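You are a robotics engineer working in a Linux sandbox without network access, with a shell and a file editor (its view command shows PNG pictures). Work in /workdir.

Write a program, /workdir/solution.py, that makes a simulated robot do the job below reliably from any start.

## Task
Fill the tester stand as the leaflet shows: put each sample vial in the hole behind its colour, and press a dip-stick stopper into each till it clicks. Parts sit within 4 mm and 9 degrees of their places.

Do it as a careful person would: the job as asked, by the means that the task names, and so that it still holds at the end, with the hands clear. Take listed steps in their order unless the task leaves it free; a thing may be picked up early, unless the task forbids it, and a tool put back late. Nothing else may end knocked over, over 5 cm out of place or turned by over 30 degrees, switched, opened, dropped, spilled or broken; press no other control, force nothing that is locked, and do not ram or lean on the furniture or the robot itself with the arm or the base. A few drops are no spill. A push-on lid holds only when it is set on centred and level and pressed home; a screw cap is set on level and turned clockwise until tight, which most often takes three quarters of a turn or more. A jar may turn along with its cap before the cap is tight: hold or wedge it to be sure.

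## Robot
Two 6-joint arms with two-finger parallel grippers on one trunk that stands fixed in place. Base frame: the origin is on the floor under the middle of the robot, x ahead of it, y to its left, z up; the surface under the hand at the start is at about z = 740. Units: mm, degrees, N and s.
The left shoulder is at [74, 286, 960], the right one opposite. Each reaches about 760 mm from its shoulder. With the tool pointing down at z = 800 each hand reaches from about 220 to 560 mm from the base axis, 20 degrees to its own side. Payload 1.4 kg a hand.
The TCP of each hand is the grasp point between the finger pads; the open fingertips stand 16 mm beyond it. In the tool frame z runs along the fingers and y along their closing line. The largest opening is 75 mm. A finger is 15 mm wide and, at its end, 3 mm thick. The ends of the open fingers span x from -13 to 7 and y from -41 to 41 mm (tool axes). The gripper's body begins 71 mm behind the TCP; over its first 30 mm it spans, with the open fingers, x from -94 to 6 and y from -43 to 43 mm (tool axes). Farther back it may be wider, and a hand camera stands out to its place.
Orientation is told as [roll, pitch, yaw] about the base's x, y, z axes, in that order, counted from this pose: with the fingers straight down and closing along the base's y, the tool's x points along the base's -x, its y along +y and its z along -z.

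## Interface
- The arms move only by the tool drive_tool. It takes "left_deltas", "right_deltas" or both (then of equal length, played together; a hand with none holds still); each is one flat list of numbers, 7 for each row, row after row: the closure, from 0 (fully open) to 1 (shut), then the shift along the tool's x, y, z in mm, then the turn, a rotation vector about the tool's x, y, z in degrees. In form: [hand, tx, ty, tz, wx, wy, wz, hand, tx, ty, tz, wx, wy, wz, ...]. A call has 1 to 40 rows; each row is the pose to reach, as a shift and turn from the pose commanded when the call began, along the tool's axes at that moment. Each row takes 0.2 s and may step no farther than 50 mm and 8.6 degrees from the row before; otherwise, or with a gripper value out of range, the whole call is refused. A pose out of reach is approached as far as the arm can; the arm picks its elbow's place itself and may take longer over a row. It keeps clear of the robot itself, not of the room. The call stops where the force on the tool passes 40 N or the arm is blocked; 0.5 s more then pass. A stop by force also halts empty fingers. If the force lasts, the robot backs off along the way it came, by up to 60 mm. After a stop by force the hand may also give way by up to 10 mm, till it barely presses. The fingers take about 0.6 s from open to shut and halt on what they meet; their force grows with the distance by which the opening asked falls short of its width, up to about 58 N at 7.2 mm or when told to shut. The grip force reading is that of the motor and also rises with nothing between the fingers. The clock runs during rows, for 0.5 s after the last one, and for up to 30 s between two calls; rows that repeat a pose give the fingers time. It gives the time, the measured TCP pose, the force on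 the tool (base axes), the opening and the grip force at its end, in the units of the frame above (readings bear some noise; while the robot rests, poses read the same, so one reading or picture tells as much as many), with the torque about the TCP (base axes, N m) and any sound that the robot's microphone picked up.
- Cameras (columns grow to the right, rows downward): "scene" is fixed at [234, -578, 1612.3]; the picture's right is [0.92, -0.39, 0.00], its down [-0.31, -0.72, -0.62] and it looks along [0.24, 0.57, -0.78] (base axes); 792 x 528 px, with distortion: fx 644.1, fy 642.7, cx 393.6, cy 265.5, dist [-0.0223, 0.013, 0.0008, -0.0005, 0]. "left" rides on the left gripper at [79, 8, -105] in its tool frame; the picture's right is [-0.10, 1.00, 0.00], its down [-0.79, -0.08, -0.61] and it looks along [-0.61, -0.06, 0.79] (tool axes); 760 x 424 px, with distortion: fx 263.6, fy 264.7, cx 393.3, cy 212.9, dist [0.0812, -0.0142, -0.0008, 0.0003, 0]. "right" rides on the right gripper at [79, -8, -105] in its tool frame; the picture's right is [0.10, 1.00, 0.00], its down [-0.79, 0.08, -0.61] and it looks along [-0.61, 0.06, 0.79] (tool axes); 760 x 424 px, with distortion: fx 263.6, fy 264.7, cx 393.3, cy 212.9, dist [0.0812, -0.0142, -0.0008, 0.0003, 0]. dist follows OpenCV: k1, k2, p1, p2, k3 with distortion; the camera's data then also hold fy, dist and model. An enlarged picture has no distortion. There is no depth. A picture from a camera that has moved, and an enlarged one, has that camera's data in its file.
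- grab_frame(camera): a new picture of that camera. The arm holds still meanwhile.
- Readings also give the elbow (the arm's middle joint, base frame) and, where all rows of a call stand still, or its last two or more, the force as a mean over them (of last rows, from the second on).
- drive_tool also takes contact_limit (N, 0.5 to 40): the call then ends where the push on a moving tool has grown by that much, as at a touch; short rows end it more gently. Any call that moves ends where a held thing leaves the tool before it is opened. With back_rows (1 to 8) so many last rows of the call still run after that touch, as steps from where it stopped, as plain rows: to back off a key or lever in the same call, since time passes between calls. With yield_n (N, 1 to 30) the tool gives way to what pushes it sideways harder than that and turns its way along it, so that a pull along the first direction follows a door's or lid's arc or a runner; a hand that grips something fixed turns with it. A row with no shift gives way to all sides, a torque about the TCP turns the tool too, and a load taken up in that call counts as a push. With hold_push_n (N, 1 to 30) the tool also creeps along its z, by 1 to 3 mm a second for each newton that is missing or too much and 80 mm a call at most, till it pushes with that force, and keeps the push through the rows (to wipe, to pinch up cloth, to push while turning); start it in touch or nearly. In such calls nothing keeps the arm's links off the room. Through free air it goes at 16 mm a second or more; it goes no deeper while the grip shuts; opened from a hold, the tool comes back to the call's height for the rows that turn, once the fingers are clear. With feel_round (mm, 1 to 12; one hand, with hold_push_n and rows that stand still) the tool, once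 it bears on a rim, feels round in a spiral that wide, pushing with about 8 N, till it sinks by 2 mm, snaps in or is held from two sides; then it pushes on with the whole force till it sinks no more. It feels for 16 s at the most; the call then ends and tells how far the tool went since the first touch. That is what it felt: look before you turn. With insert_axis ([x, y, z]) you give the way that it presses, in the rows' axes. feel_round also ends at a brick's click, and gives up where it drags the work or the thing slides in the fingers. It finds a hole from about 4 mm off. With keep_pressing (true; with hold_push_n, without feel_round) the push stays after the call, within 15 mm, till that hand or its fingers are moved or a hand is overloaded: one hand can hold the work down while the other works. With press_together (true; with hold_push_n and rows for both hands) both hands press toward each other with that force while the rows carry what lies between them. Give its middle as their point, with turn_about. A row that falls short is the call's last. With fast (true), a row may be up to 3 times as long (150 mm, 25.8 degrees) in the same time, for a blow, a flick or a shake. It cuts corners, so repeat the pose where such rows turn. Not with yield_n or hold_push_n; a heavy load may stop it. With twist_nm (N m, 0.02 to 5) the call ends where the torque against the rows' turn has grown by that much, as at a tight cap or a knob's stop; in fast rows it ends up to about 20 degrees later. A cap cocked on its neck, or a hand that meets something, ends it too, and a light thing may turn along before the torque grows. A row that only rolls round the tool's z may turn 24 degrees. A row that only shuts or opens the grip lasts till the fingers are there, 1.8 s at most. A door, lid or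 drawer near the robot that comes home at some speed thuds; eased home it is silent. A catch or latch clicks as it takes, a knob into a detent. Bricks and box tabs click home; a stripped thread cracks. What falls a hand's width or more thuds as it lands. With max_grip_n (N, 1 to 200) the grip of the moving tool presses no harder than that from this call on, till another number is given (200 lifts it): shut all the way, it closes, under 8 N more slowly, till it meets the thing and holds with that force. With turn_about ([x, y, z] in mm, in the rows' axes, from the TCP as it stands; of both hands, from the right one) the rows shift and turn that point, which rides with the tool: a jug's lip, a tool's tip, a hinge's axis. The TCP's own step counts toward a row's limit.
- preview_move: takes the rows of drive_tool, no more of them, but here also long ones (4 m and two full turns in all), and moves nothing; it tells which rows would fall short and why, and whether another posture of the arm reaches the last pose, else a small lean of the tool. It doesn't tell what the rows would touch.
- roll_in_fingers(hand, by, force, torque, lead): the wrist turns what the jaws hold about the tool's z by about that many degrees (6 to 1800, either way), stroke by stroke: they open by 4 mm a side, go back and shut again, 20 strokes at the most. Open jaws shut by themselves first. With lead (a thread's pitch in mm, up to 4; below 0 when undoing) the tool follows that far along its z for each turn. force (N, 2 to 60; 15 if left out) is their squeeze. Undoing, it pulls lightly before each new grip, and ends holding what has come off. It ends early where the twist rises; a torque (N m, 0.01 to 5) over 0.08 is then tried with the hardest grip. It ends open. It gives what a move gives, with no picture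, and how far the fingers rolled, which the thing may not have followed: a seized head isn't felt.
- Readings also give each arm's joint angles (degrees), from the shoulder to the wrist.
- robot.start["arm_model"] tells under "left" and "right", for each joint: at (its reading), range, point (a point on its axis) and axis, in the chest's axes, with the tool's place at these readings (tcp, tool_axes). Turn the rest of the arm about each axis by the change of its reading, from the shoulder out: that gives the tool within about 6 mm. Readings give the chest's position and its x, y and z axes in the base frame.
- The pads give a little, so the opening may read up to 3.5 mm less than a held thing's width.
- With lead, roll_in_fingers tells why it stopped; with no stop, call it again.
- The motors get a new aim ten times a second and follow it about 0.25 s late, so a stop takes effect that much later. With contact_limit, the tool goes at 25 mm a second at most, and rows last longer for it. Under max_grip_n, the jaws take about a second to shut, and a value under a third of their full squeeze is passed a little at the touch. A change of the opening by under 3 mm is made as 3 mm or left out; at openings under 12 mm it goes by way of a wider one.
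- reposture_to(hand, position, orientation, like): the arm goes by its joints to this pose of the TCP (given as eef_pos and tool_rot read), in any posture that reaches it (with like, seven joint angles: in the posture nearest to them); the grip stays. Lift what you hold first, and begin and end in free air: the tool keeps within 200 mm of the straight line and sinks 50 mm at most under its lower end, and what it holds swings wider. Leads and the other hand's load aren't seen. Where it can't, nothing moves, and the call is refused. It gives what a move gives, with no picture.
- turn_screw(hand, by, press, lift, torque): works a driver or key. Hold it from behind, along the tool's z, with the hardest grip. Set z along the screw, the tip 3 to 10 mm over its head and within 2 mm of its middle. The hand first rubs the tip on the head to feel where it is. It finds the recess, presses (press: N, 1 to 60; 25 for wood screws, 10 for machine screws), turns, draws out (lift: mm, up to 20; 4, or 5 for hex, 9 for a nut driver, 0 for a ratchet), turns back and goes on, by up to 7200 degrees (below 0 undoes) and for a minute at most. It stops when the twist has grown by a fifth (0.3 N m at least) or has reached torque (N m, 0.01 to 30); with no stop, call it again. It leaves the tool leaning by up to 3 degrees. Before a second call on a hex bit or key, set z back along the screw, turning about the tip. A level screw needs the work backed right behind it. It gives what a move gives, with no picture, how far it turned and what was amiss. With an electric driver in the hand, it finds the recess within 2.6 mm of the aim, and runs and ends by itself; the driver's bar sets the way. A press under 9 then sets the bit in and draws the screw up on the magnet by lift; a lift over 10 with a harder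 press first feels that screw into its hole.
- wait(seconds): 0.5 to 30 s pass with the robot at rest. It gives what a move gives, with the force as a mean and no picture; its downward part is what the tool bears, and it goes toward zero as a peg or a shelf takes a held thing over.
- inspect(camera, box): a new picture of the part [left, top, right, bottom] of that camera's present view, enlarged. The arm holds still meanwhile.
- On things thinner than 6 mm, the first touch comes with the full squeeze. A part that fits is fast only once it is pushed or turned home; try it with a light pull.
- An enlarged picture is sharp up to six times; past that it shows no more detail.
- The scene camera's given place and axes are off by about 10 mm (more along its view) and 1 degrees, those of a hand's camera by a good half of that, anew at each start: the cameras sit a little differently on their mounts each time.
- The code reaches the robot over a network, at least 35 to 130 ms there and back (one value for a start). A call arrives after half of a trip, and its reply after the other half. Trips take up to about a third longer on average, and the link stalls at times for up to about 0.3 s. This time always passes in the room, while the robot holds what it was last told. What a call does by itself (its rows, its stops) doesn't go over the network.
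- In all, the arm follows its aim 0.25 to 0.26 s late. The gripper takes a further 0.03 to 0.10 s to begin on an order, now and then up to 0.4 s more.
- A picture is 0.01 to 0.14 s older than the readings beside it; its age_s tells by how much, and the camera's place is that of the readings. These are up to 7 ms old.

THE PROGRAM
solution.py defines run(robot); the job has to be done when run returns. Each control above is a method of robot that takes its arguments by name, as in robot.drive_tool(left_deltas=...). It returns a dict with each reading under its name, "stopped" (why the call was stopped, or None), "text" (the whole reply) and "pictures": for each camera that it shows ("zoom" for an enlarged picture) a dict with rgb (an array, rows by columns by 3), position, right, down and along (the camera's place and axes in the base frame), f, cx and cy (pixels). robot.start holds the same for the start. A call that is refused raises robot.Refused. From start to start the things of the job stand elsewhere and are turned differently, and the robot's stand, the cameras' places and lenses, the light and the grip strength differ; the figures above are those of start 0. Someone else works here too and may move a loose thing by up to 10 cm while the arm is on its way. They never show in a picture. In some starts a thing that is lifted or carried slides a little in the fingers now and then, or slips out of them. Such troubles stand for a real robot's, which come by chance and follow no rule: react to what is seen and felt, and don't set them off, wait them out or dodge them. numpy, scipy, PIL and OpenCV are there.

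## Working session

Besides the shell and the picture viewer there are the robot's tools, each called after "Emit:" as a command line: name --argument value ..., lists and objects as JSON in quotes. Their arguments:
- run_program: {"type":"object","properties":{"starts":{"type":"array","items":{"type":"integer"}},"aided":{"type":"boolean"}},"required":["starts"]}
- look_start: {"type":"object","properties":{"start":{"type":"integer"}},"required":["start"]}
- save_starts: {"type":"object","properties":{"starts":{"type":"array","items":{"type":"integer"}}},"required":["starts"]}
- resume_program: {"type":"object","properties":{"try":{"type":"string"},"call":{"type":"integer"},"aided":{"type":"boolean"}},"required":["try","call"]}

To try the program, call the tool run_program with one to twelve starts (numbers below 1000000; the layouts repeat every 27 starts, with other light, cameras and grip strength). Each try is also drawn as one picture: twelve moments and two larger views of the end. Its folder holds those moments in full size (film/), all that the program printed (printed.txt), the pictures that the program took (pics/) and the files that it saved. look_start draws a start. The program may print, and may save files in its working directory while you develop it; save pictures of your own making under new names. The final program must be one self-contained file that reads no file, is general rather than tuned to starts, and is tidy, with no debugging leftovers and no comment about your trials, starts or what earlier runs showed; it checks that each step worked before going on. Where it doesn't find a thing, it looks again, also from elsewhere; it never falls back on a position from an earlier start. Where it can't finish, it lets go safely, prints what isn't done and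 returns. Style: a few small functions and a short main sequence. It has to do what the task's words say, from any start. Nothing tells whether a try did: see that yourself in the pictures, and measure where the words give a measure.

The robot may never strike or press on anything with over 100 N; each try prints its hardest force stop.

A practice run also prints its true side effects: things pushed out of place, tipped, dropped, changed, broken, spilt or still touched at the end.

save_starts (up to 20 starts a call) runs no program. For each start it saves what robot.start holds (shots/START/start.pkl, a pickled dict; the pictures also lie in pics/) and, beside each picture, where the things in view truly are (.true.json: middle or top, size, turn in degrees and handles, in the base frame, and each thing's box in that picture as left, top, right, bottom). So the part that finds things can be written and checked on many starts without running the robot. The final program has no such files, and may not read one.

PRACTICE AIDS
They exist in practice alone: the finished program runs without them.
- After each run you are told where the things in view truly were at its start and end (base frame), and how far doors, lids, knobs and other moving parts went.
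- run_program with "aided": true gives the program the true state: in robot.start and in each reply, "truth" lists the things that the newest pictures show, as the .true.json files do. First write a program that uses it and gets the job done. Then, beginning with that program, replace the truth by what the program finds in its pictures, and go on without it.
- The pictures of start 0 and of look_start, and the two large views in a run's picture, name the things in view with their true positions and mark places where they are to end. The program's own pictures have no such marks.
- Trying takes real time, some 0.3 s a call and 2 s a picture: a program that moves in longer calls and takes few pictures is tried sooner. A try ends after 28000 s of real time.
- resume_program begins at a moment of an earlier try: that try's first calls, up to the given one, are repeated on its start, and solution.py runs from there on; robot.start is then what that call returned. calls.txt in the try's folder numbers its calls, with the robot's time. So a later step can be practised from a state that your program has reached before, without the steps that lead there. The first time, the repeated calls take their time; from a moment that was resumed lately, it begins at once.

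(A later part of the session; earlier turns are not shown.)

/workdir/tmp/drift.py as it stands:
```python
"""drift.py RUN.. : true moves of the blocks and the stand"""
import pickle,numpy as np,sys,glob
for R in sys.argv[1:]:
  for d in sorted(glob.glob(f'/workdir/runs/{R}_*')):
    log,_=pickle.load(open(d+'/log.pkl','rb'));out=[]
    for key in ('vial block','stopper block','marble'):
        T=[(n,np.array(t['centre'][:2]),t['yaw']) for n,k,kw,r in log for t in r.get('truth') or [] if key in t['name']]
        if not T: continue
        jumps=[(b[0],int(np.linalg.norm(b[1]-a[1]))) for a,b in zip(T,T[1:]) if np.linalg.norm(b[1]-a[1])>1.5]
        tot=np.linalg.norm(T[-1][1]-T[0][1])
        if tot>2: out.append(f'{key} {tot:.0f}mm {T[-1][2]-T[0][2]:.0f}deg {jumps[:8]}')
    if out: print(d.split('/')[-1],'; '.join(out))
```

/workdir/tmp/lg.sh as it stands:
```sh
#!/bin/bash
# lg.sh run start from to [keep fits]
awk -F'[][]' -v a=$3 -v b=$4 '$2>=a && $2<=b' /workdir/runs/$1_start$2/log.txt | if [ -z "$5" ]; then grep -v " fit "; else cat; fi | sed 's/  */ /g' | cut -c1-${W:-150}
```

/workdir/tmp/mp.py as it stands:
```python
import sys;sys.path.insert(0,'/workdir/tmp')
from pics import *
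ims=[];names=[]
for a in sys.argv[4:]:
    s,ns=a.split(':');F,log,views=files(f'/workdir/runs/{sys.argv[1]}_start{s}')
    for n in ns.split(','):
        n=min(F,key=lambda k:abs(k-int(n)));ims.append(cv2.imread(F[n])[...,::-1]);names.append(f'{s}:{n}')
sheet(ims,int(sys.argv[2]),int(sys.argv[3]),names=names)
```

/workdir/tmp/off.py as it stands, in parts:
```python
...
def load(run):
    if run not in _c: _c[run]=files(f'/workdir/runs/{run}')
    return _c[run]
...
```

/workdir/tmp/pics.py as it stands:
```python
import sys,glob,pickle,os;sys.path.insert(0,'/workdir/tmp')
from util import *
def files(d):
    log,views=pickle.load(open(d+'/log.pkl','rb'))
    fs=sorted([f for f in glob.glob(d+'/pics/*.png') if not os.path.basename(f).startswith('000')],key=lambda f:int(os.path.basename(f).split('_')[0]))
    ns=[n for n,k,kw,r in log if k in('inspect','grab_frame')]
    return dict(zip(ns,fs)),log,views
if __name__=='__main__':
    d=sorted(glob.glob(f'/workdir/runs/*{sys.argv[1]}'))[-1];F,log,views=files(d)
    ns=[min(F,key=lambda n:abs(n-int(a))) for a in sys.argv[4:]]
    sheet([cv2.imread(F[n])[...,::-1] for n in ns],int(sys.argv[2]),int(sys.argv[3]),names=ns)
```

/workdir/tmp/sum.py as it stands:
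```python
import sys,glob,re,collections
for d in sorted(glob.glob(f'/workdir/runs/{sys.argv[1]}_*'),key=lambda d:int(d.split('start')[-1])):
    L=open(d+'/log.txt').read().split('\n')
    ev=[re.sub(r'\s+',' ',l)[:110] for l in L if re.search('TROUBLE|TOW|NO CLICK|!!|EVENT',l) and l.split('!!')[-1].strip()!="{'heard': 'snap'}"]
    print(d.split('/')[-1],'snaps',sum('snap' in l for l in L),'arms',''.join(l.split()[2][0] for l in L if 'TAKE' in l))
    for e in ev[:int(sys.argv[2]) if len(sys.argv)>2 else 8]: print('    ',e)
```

Emit:
run_program --starts '[61,412345,77012,903456,5123,238761,650019,31877,149203,820555,9941,567890]' --aided true

```text
start 61: the program ran to its end; ended at 546 s after 436 calls; force stops 0; side effects: none; picture: runs/034_start61/film.png
truly, at the start (base frame, mm): marble tester stand middle [472.0, -40.0, 753.0], turned -60.0 degrees; pink sample vial middle [515.0, 172.0, 768.0], turned -119.0 degrees; green sample vial middle [464.0, 157.0, 768.0], turned -119.0 degrees; yellow sample vial middle [534.0, 205.0, 768.0], turned -119.0 degrees; purple sample vial middle [500.0, 223.0, 768.0], turned -119.0 degrees; orange sample vial middle [497.0, 139.0, 768.0], turned -119.0 degrees; blue sample vial middle [482.0, 190.0, 768.0], turned -119.0 degrees; dip-stick stopper middle [500.0, -216.0, 772.0], turned -84.0 degrees; dip-stick stopper middle [504.0, -254.0, 772.0], turned -84.0 degrees; dip-stick stopper middle [508.0, -292.0, 772.0], turned -84.0 degrees; dip-stick stopper middle [538.0, -212.0, 772.0], turned -84.0 degrees; dip-stick stopper middle [542.0, -250.0, 772.0], turned -84.0 degrees; dip-stick stopper middle [546.0, -288.0, 772.0], turned -84.0 degrees; purple roll-on bottle middle [445.0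, -454.0, 773.0], turned -90.0 degrees; yellow roll-on bottle middle [445.0, -510.0, 773.0], turned -90.0 degrees; blue roll-on bottle middle [445.0, -398.0, 773.0], turned -90.0 degrees
truly, at the end (base frame, mm): marble tester stand middle [472.0, -40.0, 753.0], turned -60.0 degrees; pink sample vial middle [437.0, 39.0, 771.0], turned -138.0 degrees; green sample vial middle [454.0, 9.0, 771.0], turned -133.0 degrees; yellow sample vial middle [471.0, -21.0, 771.0], turned -146.0 degrees; purple sample vial middle [489.0, -50.0, 771.0], turned -150.0 degrees; orange sample vial middle [505.0, -80.0, 771.0], turned -139.0 degrees; blue sample vial middle [522.0, -109.0, 771.0], turned -150.0 degrees; dip-stick stopper middle [505.0, -80.0, 781.0], turned -69.0 degrees; dip-stick stopper middle [437.0, 39.0, 781.0], turned -48.0 degrees; dip-stick stopper middle [522.0, -109.0, 781.0], turned -63.0 degrees; dip-stick stopper middle [471.0, -21.0, 781.0], turned -62.0 degrees; dip-stick stopper middle [489.0, -50.0, 781.0], turned -68.0 degrees; dip-stick stopper middle [454.0, 9.0, 781.0], turned -46.0 degrees; blue roll-on bottle middle [445.0, -398.0, 773.0], turned -90.0 degrees; purple roll-on bottle middle [445.0, -454.0, 773.0], turned -90.0 degrees; yellow roll-on bottle middle [445.0, -510.0, 773.0], turned -90.0 degrees

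start 412345: the program ran to its end; ended at 485 s after 401 calls; force stops 0; side effects: none; picture: runs/034_start412345/film.png
truly, at the start (base frame, mm): marble tester stand middle [555.0, 32.0, 753.0], turned -75.0 degrees; pink sample vial middle [500.0, 255.0, 768.0], turned -76.0 degrees; green sample vial middle [473.0, 209.0, 768.0], turned -76.0 degrees; yellow sample vial middle [491.0, 292.0, 768.0], turned -76.0 degrees; purple sample vial middle [454.0, 283.0, 768.0], turned -76.0 degrees; orange sample vial middle [509.0, 218.0, 768.0], turned -76.0 degrees; blue sample vial middle [463.0, 246.0, 768.0], turned -76.0 degrees; dip-stick stopper middle [469.0, -135.0, 772.0], turned -86.0 degrees; dip-stick stopper middle [471.0, -172.0, 772.0], turned -86.0 degrees; dip-stick stopper middle [474.0, -210.0, 772.0], turned -86.0 degrees; dip-stick stopper middle [507.0, -132.0, 772.0], turned -86.0 degrees; dip-stick stopper middle [509.0, -170.0, 772.0], turned -86.0 degrees; dip-stick stopper middle [512.0, -208.0, 772.0], turned -86.0 degrees; yellow roll-on bottle middle [495.0, -410.0, 773.0], turned -90.0 degrees; purple roll-on bottle middle [495.0, -354.0, 773.0], turned -90.0 degrees; blue roll-on bottle middle [495.0, -298.0, 773.0], turned -90.0 degrees
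truly, at the end (base frame, mm): marble tester stand middle [555.0, 32.0, 753.0], turned -75.0 degrees; pink sample vial middle [543.0, 117.0, 771.0], turned -91.0 degrees; green sample vial middle [551.0, 84.0, 771.0], turned -86.0 degrees; yellow sample vial middle [560.0, 51.0, 771.0], turned -102.0 degrees; purple sample vial middle [569.0, 18.0, 771.0], turned -104.0 degrees; orange sample vial middle [578.0, -14.0, 771.0], turned -97.0 degrees; blue sample vial middle [469.0, 236.0, 763.0], turned -128.0 degrees; dip-stick stopper middle [560.0, 51.0, 781.0], turned -73.0 degrees; dip-stick stopper middle [551.0, 84.0, 781.0], turned -66.0 degrees; dip-stick stopper middle [543.0, 117.0, 781.0], turned -58.0 degrees; dip-stick stopper middle [504.0, -134.0, 772.0], turned -87.0 degrees; dip-stick stopper middle [578.0, -14.0, 781.0], turned -74.0 degrees; dip-stick stopper middle [569.0, 18.0, 781.0], turned -65.0 degrees; purple roll-on bottle middle [495.0, -354.0, 773.0], turned -90.0 degrees; yellow roll-on bottle middle [495.0, -410.0, 773.0], turned -90.0 degrees; blue roll-on bottle middle [495.0, -298.0, 773.0], turned -90.0 degrees
Not done: the vial for blue, as no blue vial was found.

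start 77012: the program ran to its end; ended at 462 s after 382 calls; force stops 0; side effects: none; picture: runs/034_start77012/film.png
truly, at the start (base frame, mm): marble tester stand middle [497.0, -20.0, 753.0], turned 136.0 degrees; pink sample vial middle [503.0, 173.0, 768.0], turned -111.0 degrees; green sample vial middle [454.0, 151.0, 768.0], turned -111.0 degrees; yellow sample vial middle [517.0, 208.0, 768.0], turned -111.0 degrees; purple sample vial middle [481.0, 222.0, 768.0], turned -111.0 degrees; orange sample vial middle [490.0, 137.0, 768.0], turned -111.0 degrees; blue sample vial middle [468.0, 186.0, 768.0], turned -111.0 degrees; dip-stick stopper middle [475.0, -203.0, 772.0], turned -114.0 degrees; dip-stick stopper middle [460.0, -238.0, 772.0], turned -114.0 degrees; dip-stick stopper middle [445.0, -273.0, 772.0], turned -114.0 degrees; dip-stick stopper middle [510.0, -219.0, 772.0], turned -114.0 degrees; dip-stick stopper middle [495.0, -254.0, 772.0], turned -114.0 degrees; dip-stick stopper middle [479.0, -288.0, 772.0], turned -114.0 degrees; stopper block middle [477.0, -246.0, 763.0], turned -114.0 degrees; blue roll-on bottle middle [445.0, -348.0, 773.0], turned -90.0 degrees; red roll-on bottle middle [505.0, -348.0, 773.0], turned -90.0 degrees
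truly, at the end (base frame, mm): marble tester stand middle [497.0, -20.0, 753.0], turned 136.0 degrees; pink sample vial middle [551.0, -86.0, 771.0], turned -132.0 degrees; green sample vial middle [526.0, -62.0, 771.0], turned -127.0 degrees; yellow sample vial middle [502.0, -39.0, 771.0], turned -138.0 degrees; purple sample vial middle [478.0, -15.0, 771.0], turned -136.0 degrees; orange sample vial middle [453.0, 8.0, 771.0], turned -123.0 degrees; blue sample vial middle [429.0, 31.0, 771.0], turned -130.0 degrees; dip-stick stopper middle [478.0, -15.0, 781.0], turned -93.0 degrees; dip-stick stopper middle [526.0, -62.0, 781.0], turned -101.0 degrees; dip-stick stopper middle [551.0, -86.0, 781.0], turned -98.0 degrees; dip-stick stopper middle [429.0, 31.0, 781.0], turned -78.0 degrees; dip-stick stopper middle [453.0, 8.0, 781.0], turned -81.0 degrees; dip-stick stopper middle [502.0, -39.0, 781.0], turned -82.0 degrees; purple roll-on bottle middle [445.0, -404.0, 773.0], turned -90.0 degrees; blue roll-on bottle middle [445.0, -348.0, 773.0], turned -90.0 degrees; yellow roll-on bottle middle [445.0, -460.0, 773.0], turned -90.0 degrees

start 903456: the program ran to its end; ended at 514 s after 425 calls; force stops 0; side effects: none; picture: runs/034_start903456/film.png
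truly, at the start (base frame, mm): marble tester stand middle [575.0, 102.0, 753.0], turned -6.0 degrees; pink sample vial middle [586.0, 251.0, 768.0], turned -66.0 degrees; green sample vial middle [567.0, 200.0, 768.0], turned -66.0 degrees; yellow sample vial middle [571.0, 285.0, 768.0], turned -66.0 degrees; purple sample vial middle [536.0, 270.0, 768.0], turned -66.0 degrees; orange sample vial middle [602.0, 216.0, 768.0], turned -66.0 degrees; blue sample vial middle [552.0, 235.0, 768.0], turned -66.0 degrees; dip-stick stopper middle [483.0, -68.0, 772.0], turned -80.0 degrees; dip-stick stopper middle [489.0, -105.0, 772.0], turned -80.0 degrees; dip-stick stopper middle [496.0, -143.0, 772.0], turned -80.0 degrees; dip-stick stopper middle [520.0, -61.0, 772.0], turned -80.0 degrees; dip-stick stopper middle [527.0, -98.0, 772.0], turned -80.0 degrees; dip-stick stopper middle [534.0, -136.0, 772.0], turned -80.0 degrees; yellow roll-on bottle middle [495.0, -410.0, 773.0], turned -90.0 degrees; purple roll-on bottle middle [495.0, -354.0, 773.0], turned -90.0 degrees; blue roll-on bottle middle [495.0, -298.0, 773.0], turned -90.0 degrees
truly, at the end (base frame, mm): marble tester stand middle [561.0, 110.0, 753.0], turned -6.0 degrees; pink sample vial middle [477.0, 129.0, 771.0], turned -83.0 degrees; green sample vial middle [511.0, 126.0, 771.0], turned -75.0 degrees; yellow sample vial middle [545.0, 122.0, 771.0], turned -86.0 degrees; purple sample vial middle [579.0, 118.0, 771.0], turned -83.0 degrees; orange sample vial middle [613.0, 114.0, 771.0], turned -75.0 degrees; blue sample vial middle [647.0, 111.0, 771.0], turned -95.0 degrees; dip-stick stopper middle [647.0, 111.0, 781.0], turned -57.0 degrees; dip-stick stopper middle [579.0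, 118.0, 781.0], turned -55.0 degrees; dip-stick stopper middle [511.0, 126.0, 781.0], turned -59.0 degrees; dip-stick stopper middle [613.0, 114.0, 781.0], turned -61.0 degrees; dip-stick stopper middle [545.0, 122.0, 781.0], turned -60.0 degrees; dip-stick stopper middle [477.0, 129.0, 781.0], turned -56.0 degrees; purple roll-on bottle middle [495.0, -354.0, 773.0], turned -90.0 degrees; yellow roll-on bottle middle [495.0, -410.0, 773.0], turned -90.0 degrees; blue roll-on bottle middle [495.0, -298.0, 773.0], turned -90.0 degrees

start 5123: the program ran to its end; ended at 568 s after 472 calls; force stops 0; side effects: none; picture: runs/034_start5123/film.png
truly, at the start (base frame, mm): marble tester stand middle [530.0, 13.0, 753.0], turned -109.0 degrees; pink sample vial middle [398.0, 152.0, 768.0], turned -62.0 degrees; green sample vial middle [382.0, 100.0, 768.0], turned -62.0 degrees; yellow sample vial middle [380.0, 185.0, 768.0], turned -62.0 degrees; purple sample vial middle [346.0, 167.0, 768.0], turned -62.0 degrees; orange sample vial middle [416.0, 118.0, 768.0], turned -62.0 degrees; blue sample vial middle [364.0, 134.0, 768.0], turned -62.0 degrees; dip-stick stopper middle [530.0, -158.0, 772.0], turned -77.0 degrees; dip-stick stopper middle [538.0, -195.0, 772.0], turned -77.0 degrees; dip-stick stopper middle [534.0, -256.0, 772.0], turned 33.0 degrees; dip-stick stopper middle [567.0, -149.0, 772.0], turned -77.0 degrees; dip-stick stopper middle [576.0, -186.0, 772.0], turned -77.0 degrees; dip-stick stopper middle [584.0, -224.0, 772.0], turned -77.0 degrees; vial block middle [381.0, 143.0, 748.0], turned -62.0 degrees; yellow roll-on bottle middle [445.0, -460.0, 773.0], turned -90.0 degrees; purple roll-on bottle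 middle [445.0, -404.0, 773.0], turned -90.0 degrees
truly, at the end (base frame, mm): marble tester stand middle [530.0, 13.0, 753.0], turned -109.0 degrees; pink sample vial middle [566.0, 89.0, 771.0], turned -61.0 degrees; green sample vial middle [555.0, 57.0, 771.0], turned -57.0 degrees; yellow sample vial middle [544.0, 25.0, 771.0], turned -72.0 degrees; purple sample vial middle [534.0, -7.0, 771.0], turned -79.0 degrees; orange sample vial middle [523.0, -39.0, 771.0], turned -76.0 degrees; blue sample vial middle [512.0, -71.0, 771.0], turned -72.0 degrees; dip-stick stopper middle [523.0, -39.0, 781.0], turned -65.0 degrees; dip-stick stopper middle [534.0, -7.0, 781.0], turned -57.0 degrees; dip-stick stopper middle [512.0, -71.0, 781.0], turned 32.0 degrees; dip-stick stopper middle [544.0, 25.0, 781.0], turned -58.0 degrees; dip-stick stopper middle [555.0, 57.0, 781.0], turned -51.0 degrees; dip-stick stopper middle [566.0, 89.0, 781.0], turned -46.0 degrees; blue roll-on bottle middle [445.0, -348.0, 773.0], turned -90.0 degrees; purple roll-on bottle middle [445.0, -404.0, 773.0], turned -90.0 degrees; yellow roll-on bottle middle [445.0, -460.0, 773.0], turned -90.0 degrees

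start 238761: the program ran to its end; ended at 536 s after 454 calls; force stops 0; side effects: none; picture: runs/034_start238761/film.png
truly, at the start (base frame, mm): marble tester stand middle [492.0, -86.0, 753.0], turned 161.0 degrees; pink sample vial middle [511.0, 185.0, 768.0], turned -60.0 degrees; green sample vial middle [497.0, 133.0, 768.0], turned -60.0 degrees; yellow sample vial middle [492.0, 218.0, 768.0], turned -60.0 degrees; purple sample vial middle [459.0, 199.0, 768.0], turned -60.0 degrees; orange sample vial middle [530.0, 152.0, 768.0], turned -60.0 degrees; blue sample vial middle [478.0, 166.0, 768.0], turned -60.0 degrees; dip-stick stopper middle [404.0, -239.0, 772.0], turned -67.0 degrees; dip-stick stopper middle [419.0, -274.0, 772.0], turned -67.0 degrees; dip-stick stopper middle [434.0, -309.0, 772.0], turned -67.0 degrees; dip-stick stopper middle [439.0, -224.0, 772.0], turned -67.0 degrees; dip-stick stopper middle [454.0, -259.0, 772.0], turned -67.0 degrees; dip-stick stopper middle [469.0, -294.0, 772.0], turned -67.0 degrees; stopper block middle [437.0, -267.0, 763.0], turned -67.0 degrees; blue roll-on bottle middle [445.0, -398.0, 773.0], turned -90.0 degrees; red roll-on bottle middle [505.0, -398.0, 773.0], turned -90.0 degrees
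truly, at the end (base frame, mm): marble tester stand middle [554.0, -48.0, 753.0], turned 162.0 degrees; pink sample vial middle [631.0, -83.0, 771.0], turned -89.0 degrees; green sample vial middle [599.0, -73.0, 771.0], turned -83.0 degrees; yellow sample vial middle [566.0, -62.0, 771.0], turned -88.0 degrees; purple sample vial middle [534.0, -52.0, 771.0], turned -83.0 degrees; orange sample vial middle [502.0, -41.0, 771.0], turned -78.0 degrees; blue sample vial middle [469.0, -32.0, 771.0], turned -80.0 degrees; dip-stick stopper middle [631.0, -83.0, 781.0], turned -57.0 degrees; dip-stick stopper middle [599.0, -73.0, 781.0], turned -47.0 degrees; dip-stick stopper middle [566.0, -62.0, 781.0], turned -40.0 degrees; dip-stick stopper middle [534.0, -52.0, 781.0], turned -51.0 degrees; dip-stick stopper middle [502.0, -41.0, 781.0], turned -43.0 degrees; dip-stick stopper middle [469.0, -32.0, 781.0], turned -34.0 degrees; blue roll-on bottle middle [445.0, -398.0, 773.0], turned -90.0 degrees; purple roll-on bottle middle [445.0, -454.0, 773.0], turned -90.0 degrees; stopper block middle [433.0, -267.0, 763.0], turned -68.0 degrees

start 650019: the program ran to its end; ended at 520 s after 435 calls; force stops 0; side effects: none; picture: runs/034_start650019/film.png
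truly, at the start (base frame, mm): marble tester stand middle [531.0, 71.0, 753.0], turned 173.0 degrees; pink sample vial middle [537.0, 235.0, 768.0], turned -90.0 degrees; green sample vial middle [499.0, 197.0, 768.0], turned -90.0 degrees; yellow sample vial middle [537.0, 273.0, 768.0], turned -90.0 degrees; purple sample vial middle [499.0, 273.0, 768.0], turned -90.0 degrees; orange sample vial middle [537.0, 197.0, 768.0], turned -90.0 degrees; blue sample vial middle [499.0, 235.0, 768.0], turned -90.0 degrees; dip-stick stopper middle [539.0, -83.0, 772.0], turned -128.0 degrees; dip-stick stopper middle [516.0, -113.0, 772.0], turned -128.0 degrees; dip-stick stopper middle [492.0, -143.0, 772.0], turned -128.0 degrees; dip-stick stopper middle [569.0, -107.0, 772.0], turned -128.0 degrees; dip-stick stopper middle [546.0, -137.0, 772.0], turned -128.0 degrees; dip-stick stopper middle [522.0, -167.0, 772.0], turned -128.0 degrees; yellow roll-on bottle middle [445.0, -410.0, 773.0], turned -90.0 degrees; purple roll-on bottle middle [445.0, -354.0, 773.0], turned -90.0 degrees; blue roll-on bottle middle [445.0, -298.0, 773.0], turned -90.0 degrees
truly, at the end (base frame, mm): marble tester stand middle [531.0, 71.0, 753.0], turned 173.0 degrees; pink sample vial middle [613.0, 50.0, 771.0], turned -106.0 degrees; green sample vial middle [580.0, 54.0, 771.0], turned -101.0 degrees; yellow sample vial middle [546.0, 58.0, 771.0], turned -115.0 degrees; purple sample vial middle [512.0, 62.0, 771.0], turned -113.0 degrees; orange sample vial middle [479.0, 67.0, 771.0], turned -105.0 degrees; blue sample vial middle [445.0, 72.0, 771.0], turned -106.0 degrees; dip-stick stopper middle [613.0, 50.0, 781.0], turned -113.0 degrees; dip-stick stopper middle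 [512.0, 62.0, 781.0], turned -112.0 degrees; dip-stick stopper middle [580.0, 54.0, 781.0], turned -115.0 degrees; dip-stick stopper middle [445.0, 72.0, 781.0], turned -108.0 degrees; dip-stick stopper middle [479.0, 67.0, 781.0], turned -104.0 degrees; dip-stick stopper middle [546.0, 58.0, 781.0], turned -98.0 degrees; purple roll-on bottle middle [445.0, -354.0, 773.0], turned -90.0 degrees; yellow roll-on bottle middle [445.0, -410.0, 773.0], turned -90.0 degrees; blue roll-on bottle middle [445.0, -298.0, 773.0], turned -90.0 degrees

start 31877: the program ran to its end; ended at 475 s after 425 calls; force stops 0; side effects: none; picture: runs/034_start31877/film.png
truly, at the start (base frame, mm): marble tester stand middle [440.0, -88.0, 753.0], turned -145.0 degrees; pink sample vial middle [572.0, 131.0, 768.0], turned -95.0 degrees; green sample vial middle [531.0, 96.0, 768.0], turned -95.0 degrees; yellow sample vial middle [576.0, 168.0, 768.0], turned -95.0 degrees; purple sample vial middle [538.0, 172.0, 768.0], turned -95.0 degrees; orange sample vial middle [569.0, 93.0, 768.0], turned -95.0 degrees; blue sample vial middle [535.0, 134.0, 768.0], turned -95.0 degrees; dip-stick stopper middle [370.0, -225.0, 772.0], turned -80.0 degrees; dip-stick stopper middle [376.0, -263.0, 772.0], turned -80.0 degrees; dip-stick stopper middle [383.0, -300.0, 772.0], turned -80.0 degrees; dip-stick stopper middle [407.0, -219.0, 772.0], turned -80.0 degrees; dip-stick stopper middle [414.0, -256.0, 772.0], turned -80.0 degrees; dip-stick stopper middle [420.0, -294.0, 772.0], turned -80.0 degrees; stopper block middle [395.0, -260.0, 763.0], turned -80.0 degrees; blue roll-on bottle middle [445.0, -398.0, 773.0], turned -90.0 degrees; red roll-on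 bottle middle [505.0, -398.0, 773.0], turned -90.0 degrees
truly, at the end (base frame, mm): marble tester stand middle [440.0, -88.0, 753.0], turned -145.0 degrees; pink sample vial middle [517.0, -47.0, 771.0], turned -114.0 degrees; green sample vial middle [488.0, -67.0, 771.0], turned -112.0 degrees; yellow sample vial middle [460.0, -86.0, 771.0], turned -126.0 degrees; purple sample vial middle [432.0, -105.0, 771.0], turned -125.0 degrees; orange sample vial middle [405.0, -124.0, 771.0], turned -121.0 degrees; blue sample vial middle [377.0, -144.0, 771.0], turned -128.0 degrees; dip-stick stopper middle [517.0, -47.0, 781.0], turned -65.0 degrees; dip-stick stopper middle [488.0, -67.0, 781.0], turned -58.0 degrees; dip-stick stopper middle [460.0, -86.0, 781.0], turned -52.0 degrees; dip-stick stopper middle [432.0, -105.0, 781.0], turned -66.0 degrees; dip-stick stopper middle [405.0, -124.0, 781.0], turned -59.0 degrees; dip-stick stopper middle [377.0, -144.0, 781.0], turned -55.0 degrees; blue roll-on bottle middle [445.0, -398.0, 773.0], turned -90.0 degrees; stopper block middle [392.0, -262.0, 763.0], turned -80.0 degrees; purple roll-on bottle middle [445.0, -454.0, 773.0], turned -90.0 degrees

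start 149203: the program ran to its end; ended at 500 s after 387 calls; force stops 0; side effects: none; picture: runs/034_start149203/film.png
truly, at the start (base frame, mm): marble tester stand middle [555.0, 32.0, 753.0], turned -75.0 degrees; pink sample vial middle [500.0, 255.0, 768.0], turned -76.0 degrees; green sample vial middle [473.0, 209.0, 768.0], turned -76.0 degrees; yellow sample vial middle [491.0, 292.0, 768.0], turned -76.0 degrees; purple sample vial middle [454.0, 283.0, 768.0], turned -76.0 degrees; orange sample vial middle [509.0, 218.0, 768.0], turned -76.0 degrees; blue sample vial middle [463.0, 246.0, 768.0], turned -76.0 degrees; dip-stick stopper middle [469.0, -135.0, 772.0], turned -86.0 degrees; dip-stick stopper middle [471.0, -172.0, 772.0], turned -86.0 degrees; dip-stick stopper middle [474.0, -210.0, 772.0], turned -86.0 degrees; dip-stick stopper middle [507.0, -132.0, 772.0], turned -86.0 degrees; dip-stick stopper middle [509.0, -170.0, 772.0], turned -86.0 degrees; dip-stick stopper middle [512.0, -208.0, 772.0], turned -86.0 degrees; yellow roll-on bottle middle [495.0, -410.0, 773.0], turned -90.0 degrees; purple roll-on bottle middle [495.0, -354.0, 773.0], turned -90.0 degrees; blue roll-on bottle middle [495.0, -298.0, 773.0], turned -90.0 degrees
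truly, at the end (base frame, mm): marble tester stand middle [555.0, 32.0, 753.0], turned -75.0 degrees; pink sample vial middle [542.0, 117.0, 771.0], turned -92.0 degrees; green sample vial middle [551.0, 84.0, 771.0], turned -86.0 degrees; yellow sample vial middle [560.0, 52.0, 771.0], turned -98.0 degrees; purple sample vial middle [569.0, 19.0, 771.0], turned -102.0 degrees; orange sample vial middle [578.0, -15.0, 771.0], turned -99.0 degrees; blue sample vial middle [587.0, -47.0, 771.0], turned -102.0 degrees; dip-stick stopper middle [560.0, 52.0, 781.0], turned -73.0 degrees; dip-stick stopper middle [551.0, 84.0, 781.0], turned -66.0 degrees; dip-stick stopper middle [542.0, 117.0, 781.0], turned -57.0 degrees; dip-stick stopper middle [587.0, -47.0, 781.0], turned -81.0 degrees; dip-stick stopper middle [578.0, -15.0, 781.0], turned -74.0 degrees; dip-stick stopper middle [569.0, 19.0, 781.0], turned -65.0 degrees; purple roll-on bottle middle [495.0, -354.0, 773.0], turned -90.0 degrees; yellow roll-on bottle middle [495.0, -410.0, 773.0], turned -90.0 degrees; blue roll-on bottle middle [495.0, -298.0, 773.0], turned -90.0 degrees

start 820555: the program ran to its end; ended at 492 s after 414 calls; force stops 0; side effects: none; picture: runs/034_start820555/film.png
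truly, at the start (base frame, mm): marble tester stand middle [511.0, -42.0, 753.0], turned -80.0 degrees; pink sample vial middle [544.0, 182.0, 768.0], turned -103.0 degrees; green sample vial middle [498.0, 154.0, 768.0], turned -103.0 degrees; yellow sample vial middle [553.0, 219.0, 768.0], turned -103.0 degrees; purple sample vial middle [516.0, 228.0, 768.0], turned -103.0 degrees; orange sample vial middle [535.0, 145.0, 768.0], turned -103.0 degrees; blue sample vial middle [507.0, 191.0, 768.0], turned -103.0 degrees; dip-stick stopper middle [391.0, -211.0, 772.0], turned -72.0 degrees; dip-stick stopper middle [403.0, -247.0, 772.0], turned -72.0 degrees; dip-stick stopper middle [415.0, -284.0, 772.0], turned -72.0 degrees; dip-stick stopper middle [428.0, -200.0, 772.0], turned -72.0 degrees; dip-stick stopper middle [439.0, -236.0, 772.0], turned -72.0 degrees; dip-stick stopper middle [451.0, -272.0, 772.0], turned -72.0 degrees; yellow roll-on bottle middle [495.0, -510.0, 773.0], turned -90.0 degrees; purple roll-on bottle middle [495.0, -454.0, 773.0], turned -90.0 degrees; blue roll-on bottle middle [495.0, -398.0, 773.0], turned -90.0 degrees
truly, at the end (base frame, mm): marble tester stand middle [511.0, -42.0, 753.0], turned -80.0 degrees; pink sample vial middle [506.0, 44.0, 771.0], turned -119.0 degrees; green sample vial middle [512.0, 11.0, 771.0], turned -115.0 degrees; yellow sample vial middle [518.0, -23.0, 771.0], turned -129.0 degrees; purple sample vial middle [524.0, -57.0, 771.0], turned -134.0 degrees; orange sample vial middle [530.0, -90.0, 771.0], turned -125.0 degrees; blue sample vial middle [536.0, -124.0, 771.0], turned -132.0 degrees; dip-stick stopper middle [506.0, 44.0, 781.0], turned -50.0 degrees; dip-stick stopper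 middle [512.0, 11.0, 781.0], turned -46.0 degrees; dip-stick stopper middle [518.0, -23.0, 781.0], turned -44.0 degrees; dip-stick stopper middle [524.0, -57.0, 781.0], turned -60.0 degrees; dip-stick stopper middle [530.0, -90.0, 781.0], turned -58.0 degrees; dip-stick stopper middle [536.0, -124.0, 781.0], turned -57.0 degrees; stopper block middle [418.0, -242.0, 763.0], turned -73.0 degrees; blue roll-on bottle middle [495.0, -398.0, 773.0], turned -90.0 degrees; purple roll-on bottle middle [495.0, -454.0, 773.0], turned -90.0 degrees

start 9941: the program ran to its end; ended at 501 s after 439 calls; force stops 0; side effects: none; picture: runs/034_start9941/film.png
truly, at the start (base frame, mm): marble tester stand middle [530.0, 18.0, 753.0], turned 52.0 degrees; pink sample vial middle [503.0, 211.0, 768.0], turned -85.0 degrees; green sample vial middle [468.0, 170.0, 768.0], turned -85.0 degrees; yellow sample vial middle [499.0, 249.0, 768.0], turned -85.0 degrees; purple sample vial middle [462.0, 246.0, 768.0], turned -85.0 degrees; orange sample vial middle [506.0, 173.0, 768.0], turned -85.0 degrees; blue sample vial middle [465.0, 208.0, 768.0], turned -85.0 degrees; dip-stick stopper middle [485.0, -167.0, 772.0], turned -77.0 degrees; dip-stick stopper middle [494.0, -204.0, 772.0], turned -77.0 degrees; dip-stick stopper middle [502.0, -241.0, 772.0], turned -77.0 degrees; dip-stick stopper middle [522.0, -159.0, 772.0], turned -77.0 degrees; dip-stick stopper middle [531.0, -196.0, 772.0], turned -77.0 degrees; dip-stick stopper middle [539.0, -233.0, 772.0], turned -77.0 degrees; yellow roll-on bottle middle [445.0, -460.0, 773.0], turned -90.0 degrees; purple roll-on bottle middle [445.0, -404.0, 773.0], turned -90.0 degrees; blue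 roll-on bottle middle [445.0, -348.0, 773.0], turned -90.0 degrees
truly, at the end (base frame, mm): marble tester stand middle [530.0, 18.0, 753.0], turned 52.0 degrees; pink sample vial middle [470.0, -43.0, 771.0], turned -113.0 degrees; green sample vial middle [490.0, -16.0, 771.0], turned -105.0 degrees; yellow sample vial middle [511.0, 10.0, 771.0], turned -102.0 degrees; purple sample vial middle [532.0, 38.0, 771.0], turned -118.0 degrees; orange sample vial middle [553.0, 64.0, 771.0], turned -96.0 degrees; blue sample vial middle [574.0, 91.0, 771.0], turned -95.0 degrees; dip-stick stopper middle [532.0, 38.0, 781.0], turned -59.0 degrees; dip-stick stopper middle [574.0, 91.0, 781.0], turned -52.0 degrees; dip-stick stopper middle [553.0, 64.0, 781.0], turned -47.0 degrees; dip-stick stopper middle [470.0, -43.0, 781.0], turned -64.0 degrees; dip-stick stopper middle [511.0, 10.0, 781.0], turned -55.0 degrees; dip-stick stopper middle [490.0, -16.0, 781.0], turned -51.0 degrees; blue roll-on bottle middle [445.0, -348.0, 773.0], turned -90.0 degrees; purple roll-on bottle middle [445.0, -404.0, 773.0], turned -90.0 degrees; yellow roll-on bottle middle [445.0, -460.0, 773.0], turned -90.0 degrees

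start 567890: the program ran to its end; ended at 518 s after 411 calls; force stops 0; side effects: none; picture: runs/034_start567890/film.png
truly, at the start (base frame, mm): marble tester stand middle [514.0, 97.0, 753.0], turned -147.0 degrees; pink sample vial middle [462.0, 287.0, 768.0], turned -125.0 degrees; green sample vial middle [409.0, 278.0, 768.0], turned -125.0 degrees; yellow sample vial middle [484.0, 318.0, 768.0], turned -125.0 degrees; purple sample vial middle [453.0, 340.0, 768.0], turned -125.0 degrees; orange sample vial middle [440.0, 256.0, 768.0], turned -125.0 degrees; blue sample vial middle [431.0, 309.0, 768.0], turned -125.0 degrees; dip-stick stopper middle [477.0, -58.0, 772.0], turned -59.0 degrees; dip-stick stopper middle [497.0, -91.0, 772.0], turned -59.0 degrees; dip-stick stopper middle [517.0, -123.0, 772.0], turned -59.0 degrees; dip-stick stopper middle [510.0, -38.0, 772.0], turned -59.0 degrees; dip-stick stopper middle [529.0, -71.0, 772.0], turned -59.0 degrees; dip-stick stopper middle [549.0, -103.0, 772.0], turned -59.0 degrees; vial block middle [446.0, 298.0, 748.0], turned -125.0 degrees; yellow roll-on bottle middle [495.0, -360.0, 773.0], turned -90.0 degrees; purple roll-on bottle middle [495.0, -304.0, 773.0], turned -90.0 degrees
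truly, at the end (base frame, mm): marble tester stand middle [515.0, 97.0, 753.0], turned -147.0 degrees; pink sample vial middle [591.0, 136.0, 771.0], turned -140.0 degrees; green sample vial middle [562.0, 117.0, 771.0], turned -142.0 degrees; yellow sample vial middle [535.0, 99.0, 771.0], turned -151.0 degrees; purple sample vial middle [506.0, 80.0, 771.0], turned -157.0 degrees; orange sample vial middle [477.0, 62.0, 771.0], turned -146.0 degrees; blue sample vial middle [449.0, 43.0, 771.0], turned -157.0 degrees; dip-stick stopper middle [591.0, 136.0, 781.0], turned -35.0 degrees; dip-stick stopper middle [535.0, 99.0, 781.0], turned -45.0 degrees; dip-stick stopper middle [506.0, 80.0, 781.0], turned -40.0 degrees; dip-stick stopper middle [562.0, 117.0, 781.0], turned -42.0 degrees; dip-stick stopper middle [477.0, 62.0, 781.0], turned -45.0 degrees; dip-stick stopper middle [449.0, 43.0, 781.0], turned -40.0 degrees; vial block middle [436.0, 298.0, 748.0], turned -125.0 degrees; yellow roll-on bottle middle [495.0, -360.0, 773.0], turned -90.0 degrees; purple roll-on bottle middle [495.0, -304.0, 773.0], turned -90.0 degrees
```

```bash
cd /workdir && python3 tmp/sum.py 034 20 | grep -v "EVENT slip"; grep -c "EVENT slip" runs/034_*/log.txt | cut -d: -f2 | tr '\n' ' '; python3 tmp/err.py 034 | tail -2
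```

```text
034_start61 snaps 6 arms llllllrrrrrrr
     [368] !! {'stopped': 'stopped in row 5 (right hand): the held thing left the tool; the commanded pose is now t
     [370] TROUBLE the part is not in the fingers
     [370] TROUBLE fill the part is not in the fingers
034_start5123 snaps 6 arms llllllrrrrrr
     [223] EVENT leaning [(np.float64(0.7067934395960698), array([ 62.4, -39.6, 43.6])), (np.float64(0.382378218037
     [340] TROUBLE the stopper did not go in
034_start9941 snaps 6 arms llllllrrrrrr
     [227] TROUBLE the stopper did not go in
034_start31877 snaps 6 arms llllllrrrrrr
034_start77012 snaps 6 arms llllllrrrrrr
034_start149203 snaps 6 arms llllllrrrrrr
034_start238761 snaps 6 arms rrllllrrrrrr
     [31] TOW left 2 [-0.5 0.9 0. ] 30
034_start412345 snaps 5 arms llllllrrrrr
     [38] !! {'stopped': 'stopped in row 7 (left hand): the held thing left the tool; the commanded pose is now the
     [40] TROUBLE the part is not in the fingers
     [40] TROUBLE fill the part is not in the fingers
     [43] EVENT vial 5 0.0 [0. 0. 0.]
     [45] EVENT vial 5 0.0 [0. 0. 0.]
     [48] TROUBLE fill no blue vial was found
     [51] EVENT vial 5 0.0 [0. 0. 0.]
     [53] EVENT vial 5 0.0 [0. 0. 0.]
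     [56] TROUBLE fill no blue vial was found
     [59] EVENT vial 5 0.0 [0. 0. 0.]
     [61] EVENT vial 5 0.0 [0. 0. 0.]
     [64] TROUBLE fill no blue vial was found
     [67] EVENT vial 5 0.0 [0. 0. 0.]
     [69] EVENT vial 5 0.0 [0. 0. 0.]
     [72] TROUBLE fill no blue vial was found
     [75] EVENT vial 5 0.0 [0. 0. 0.]
     [77] EVENT vial 5 0.0 [0. 0. 0.]
034_start567890 snaps 6 arms llllllllrrrr
034_start650019 snaps 6 arms lllllllrrrrr
     [226] TROUBLE the stopper did not go in
034_start820555 snaps 6 arms llllllrrrrrr
     [65] EVENT vial 5 0.78 [ 0.7 -1. -1.2]
034_start903456 snaps 6 arms llllllllllrr
     [26] TOW left 2 [-0.9 0.5 0. ] 20
0 4 2 1 2 1 1 0 0 2 1 2 v [-0.  -0.   0.8] [0.7 0.5 0.5]
s [-0.3  0.2  0.3] [0.9 0.6 0.9]
```

```bash
cd /workdir && cat > tmp/calls.py <<'EOF'
import pickle,sys,numpy as np
np.set_printoptions(precision=1,suppress=True,linewidth=200)
log,_=pickle.load(open(f'/workdir/runs/{sys.argv[1]}/log.pkl','rb'))
for n,k,kw,r in log:
    if int(sys.argv[2])<=n<=int(sys.argv[3]) and k=='drive_tool':
        s='left' if 'left_deltas' in kw else 'right';p=np.array(r[s+'_eef_pos'])
        T=sorted([t for t in r.get('truth') or [] if sys.argv[4] in t['name']],key=lambda t:np.linalg.norm(np.array(t['centre'])-p))[:1]
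        print(n,r['clock'],len(kw[s+'_deltas'])//7,p,r[s+'_width'],r[s+'_grip_force'],np.array(r[s+'_force']),[(t['centre'],t['tilt'],t['yaw']) for t in T],r.get('heard') or '',r['stopped'] or '')
EOF
python3 tmp/calls.py 034_start412345 33 44 "blue sample"; python3 tmp/calls.py 034_start61 363 372 dip; tmp/lg.sh 034 412345 35 38; tmp/lg.sh 034 61 365 368;  python3 tmp/calls.py 034_start149203 33 41 "blue sample"; python3 tmp/calls.py 033_start55 33 41 "blue sample"; python3 tmp/drift.py 034 | grep marble | sed 's/vial block.*marble/marble/'; python3 tmp/mp.py 034 2 760 412345:36,412345:48
```

```text
33 39.0 3 [457.9 245.4 809.4] 30.4 0.1 [ 0.7 -1.   1.1] [([463.0, 246.0, 768.0], 0, -76.0)]  
35 40.4 3 [458.4 245.4 801.6] 30.4 0.0 [ 0.  -1.4  0.4] [([463.0, 246.0, 768.0], 0, -76.0)]  
37 42.9 3 [458.3 245.3 800.6] 12.7 26.2 [-5.4  0.7  1.6] [([464.0, 246.0, 768.0], 1, -76.0)]  
38 45.1 7 [455.6 245.3 850.6] 0.7 0.1 [ 0.1 -0.7 -0.3] [([478.0, 236.0, 763.0], 90, -130.0)]  stopped in row 7 (left hand): the held thing left the tool; the commanded pose is now the measured one
39 46.9 6 [454.7 244.9 889.5] 0.7 0.1 [ 0.3  0.4 -1.3] [([478.0, 236.0, 763.0], 90, -130.0)]  
40 49.7 11 [514.5 -23.7 895.9] 0.7 0.0 [-2.4  1.9 -0.7] [([478.0, 236.0, 763.0], 90, -130.0)]  
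42 51.6 5 [553.4  19.2 909.4] 0.7 0.1 [-2.6  1.7 -1.6] [([478.0, 236.0, 763.0], 90, -130.0)]  
44 53.6 6 [496.9 -55.3 899.6] 0.7 0.1 [ 2.8 -1.8  1.2] [([478.0, 236.0, 763.0], 90, -130.0)]  
363 443.0 3 [ 538.9 -248.4  812.7] 30.4 0.0 [-0.2 -0.4  2.2] [([539.0, -251.0, 772.0], 0, -84.0)]  
365 444.2 2 [ 538.6 -247.9  811.5] 30.4 0.4 [-1.3 -1.2  0.9] [([539.0, -251.0, 772.0], 0, -84.0)]  
367 446.6 3 [ 539.7 -247.4  811.2] 13.0 23.4 [-6.3 -2.2  0.8] [([539.0, -252.0, 774.0], 1, -87.0)]  
368 448.5 6 [ 539.  -246.3  846. ] 0.0 45.1 [ 6.9  0.6 -1.4] [([538.0, -251.0, 772.0], 0, -92.0)]  stopped in row 5 (right hand): the held thing left the tool; the commanded pose is now the measured one
369 450.3 6 [ 538.6 -246.4  887.1] 0.0 45.2 [-1.  -0.3 -1. ] [([538.0, -251.0, 772.0], 0, -92.0)]  
370 452.8 9 [420.6 -76.1 890.6] 0.0 45.1 [ 1.6  0.7 -0.6] [([505.0, -80.0, 781.0], 0, -69.0)]  
371 454.8 7 [ 326.8 -142.   972.3] 0.0 45.3 [1.2 0.9 0.7] [([505.0, -80.0, 781.0], 0, -69.0)]  
[36] miss 0 [ 0.5 -0.3 1.5] [-0.2 0.1 -1.2]
[37] grasp [27.6 0.3 44.1] [-1.5 -0.3 35.5]
[38] !! {'stopped': 'stopped in row 7 (left hand): the held thing left the tool; the commanded pose is now the measured one'}
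[366] miss 0 [ 0.2 -1.3 0.4] [-0.1 0.2 -2.8]
[367] grasp [ 5.5 1.3 18.2] [-1.8 -1.3 1.9]
[368] !! {'stopped': 'stopped in row 5 (right hand): the held thing left the tool; the commanded pose is now the measured one'}
33 40.6 3 [457.5 245.4 809. ] 30.0 0.1 [ 1.1 -0.8  1.7] [([463.0, 246.0, 768.0], 0, -76.0)]  
35 42.1 3 [457.6 245.5 801.2] 30.0 0.1 [-0.1  0.5  1.1] [([463.0, 246.0, 768.0], 0, -76.0)]  
37 44.5 3 [457.1 246.1 799.6] 12.9 24.8 [ 0.6 -0.2  0.2] [([464.0, 246.0, 768.0], 1, -76.0)]  
38 46.6 7 [453.8 246.4 850.1] 12.9 24.4 [ 0.5 -0.4 -1.5] [([460.0, 247.0, 818.0], 1, -76.0)]  
39 48.2 5 [452.5 247.2 887.9] 12.9 24.3 [ 1.   0.  -0.7] [([458.0, 247.0, 856.0], 1, -76.0)]  
40 51.1 11 [516.9 -18.9 895.4] 12.9 24.8 [-2.1  2.3  0. ] [([524.0, -14.0, 862.0], 1, -103.0)]  
33 39.4 3 [458.6 245.8 809.9] 29.7 0.0 [ 0.2 -0.2  1.1] [([463.0, 246.0, 768.0], 0, -76.0)]  
35 40.7 3 [458.8 245.5 800.8] 29.7 0.1 [-0.3 -0.1  0.8] [([463.0, 246.0, 768.0], 0, -76.0)]  
37 43.1 3 [458.7 245.2 800.8] 12.7 26.3 [-0.9 -0.2  0.5] [([463.0, 246.0, 768.0], 1, -76.0)]  
39 45.2 7 [455.6 246.  850.1] 12.7 26.2 [-0.1  0.1 -2.2] [([459.0, 247.0, 817.0], 1, -76.0)]  
40 46.9 5 [453.8 246.8 887.5] 12.7 26.3 [-0.3  0.6 -0.8] [([458.0, 247.0, 854.0], 2, -76.0)]  
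41 49.7 11 [513.8 -23.6 894. ] 12.7 26.4 [-1.5  0.3  0.1] [([519.0, -18.0, 859.0], 1, -103.0)]  
034_start238761 marble 73mm 1deg [(34, 72)]
034_start903456 marble 16mm 0deg [(38, 16)]Traceback (most recent call last):
  File "/workdir/tmp/mp.py", line 5, in <module>
    s,ns=a.split(':');F,log,views=files(f'/workdir/runs/{sys.argv[1]}_start{s}')
    ^^^^
ValueError: too many values to unpack (expected 2)
```

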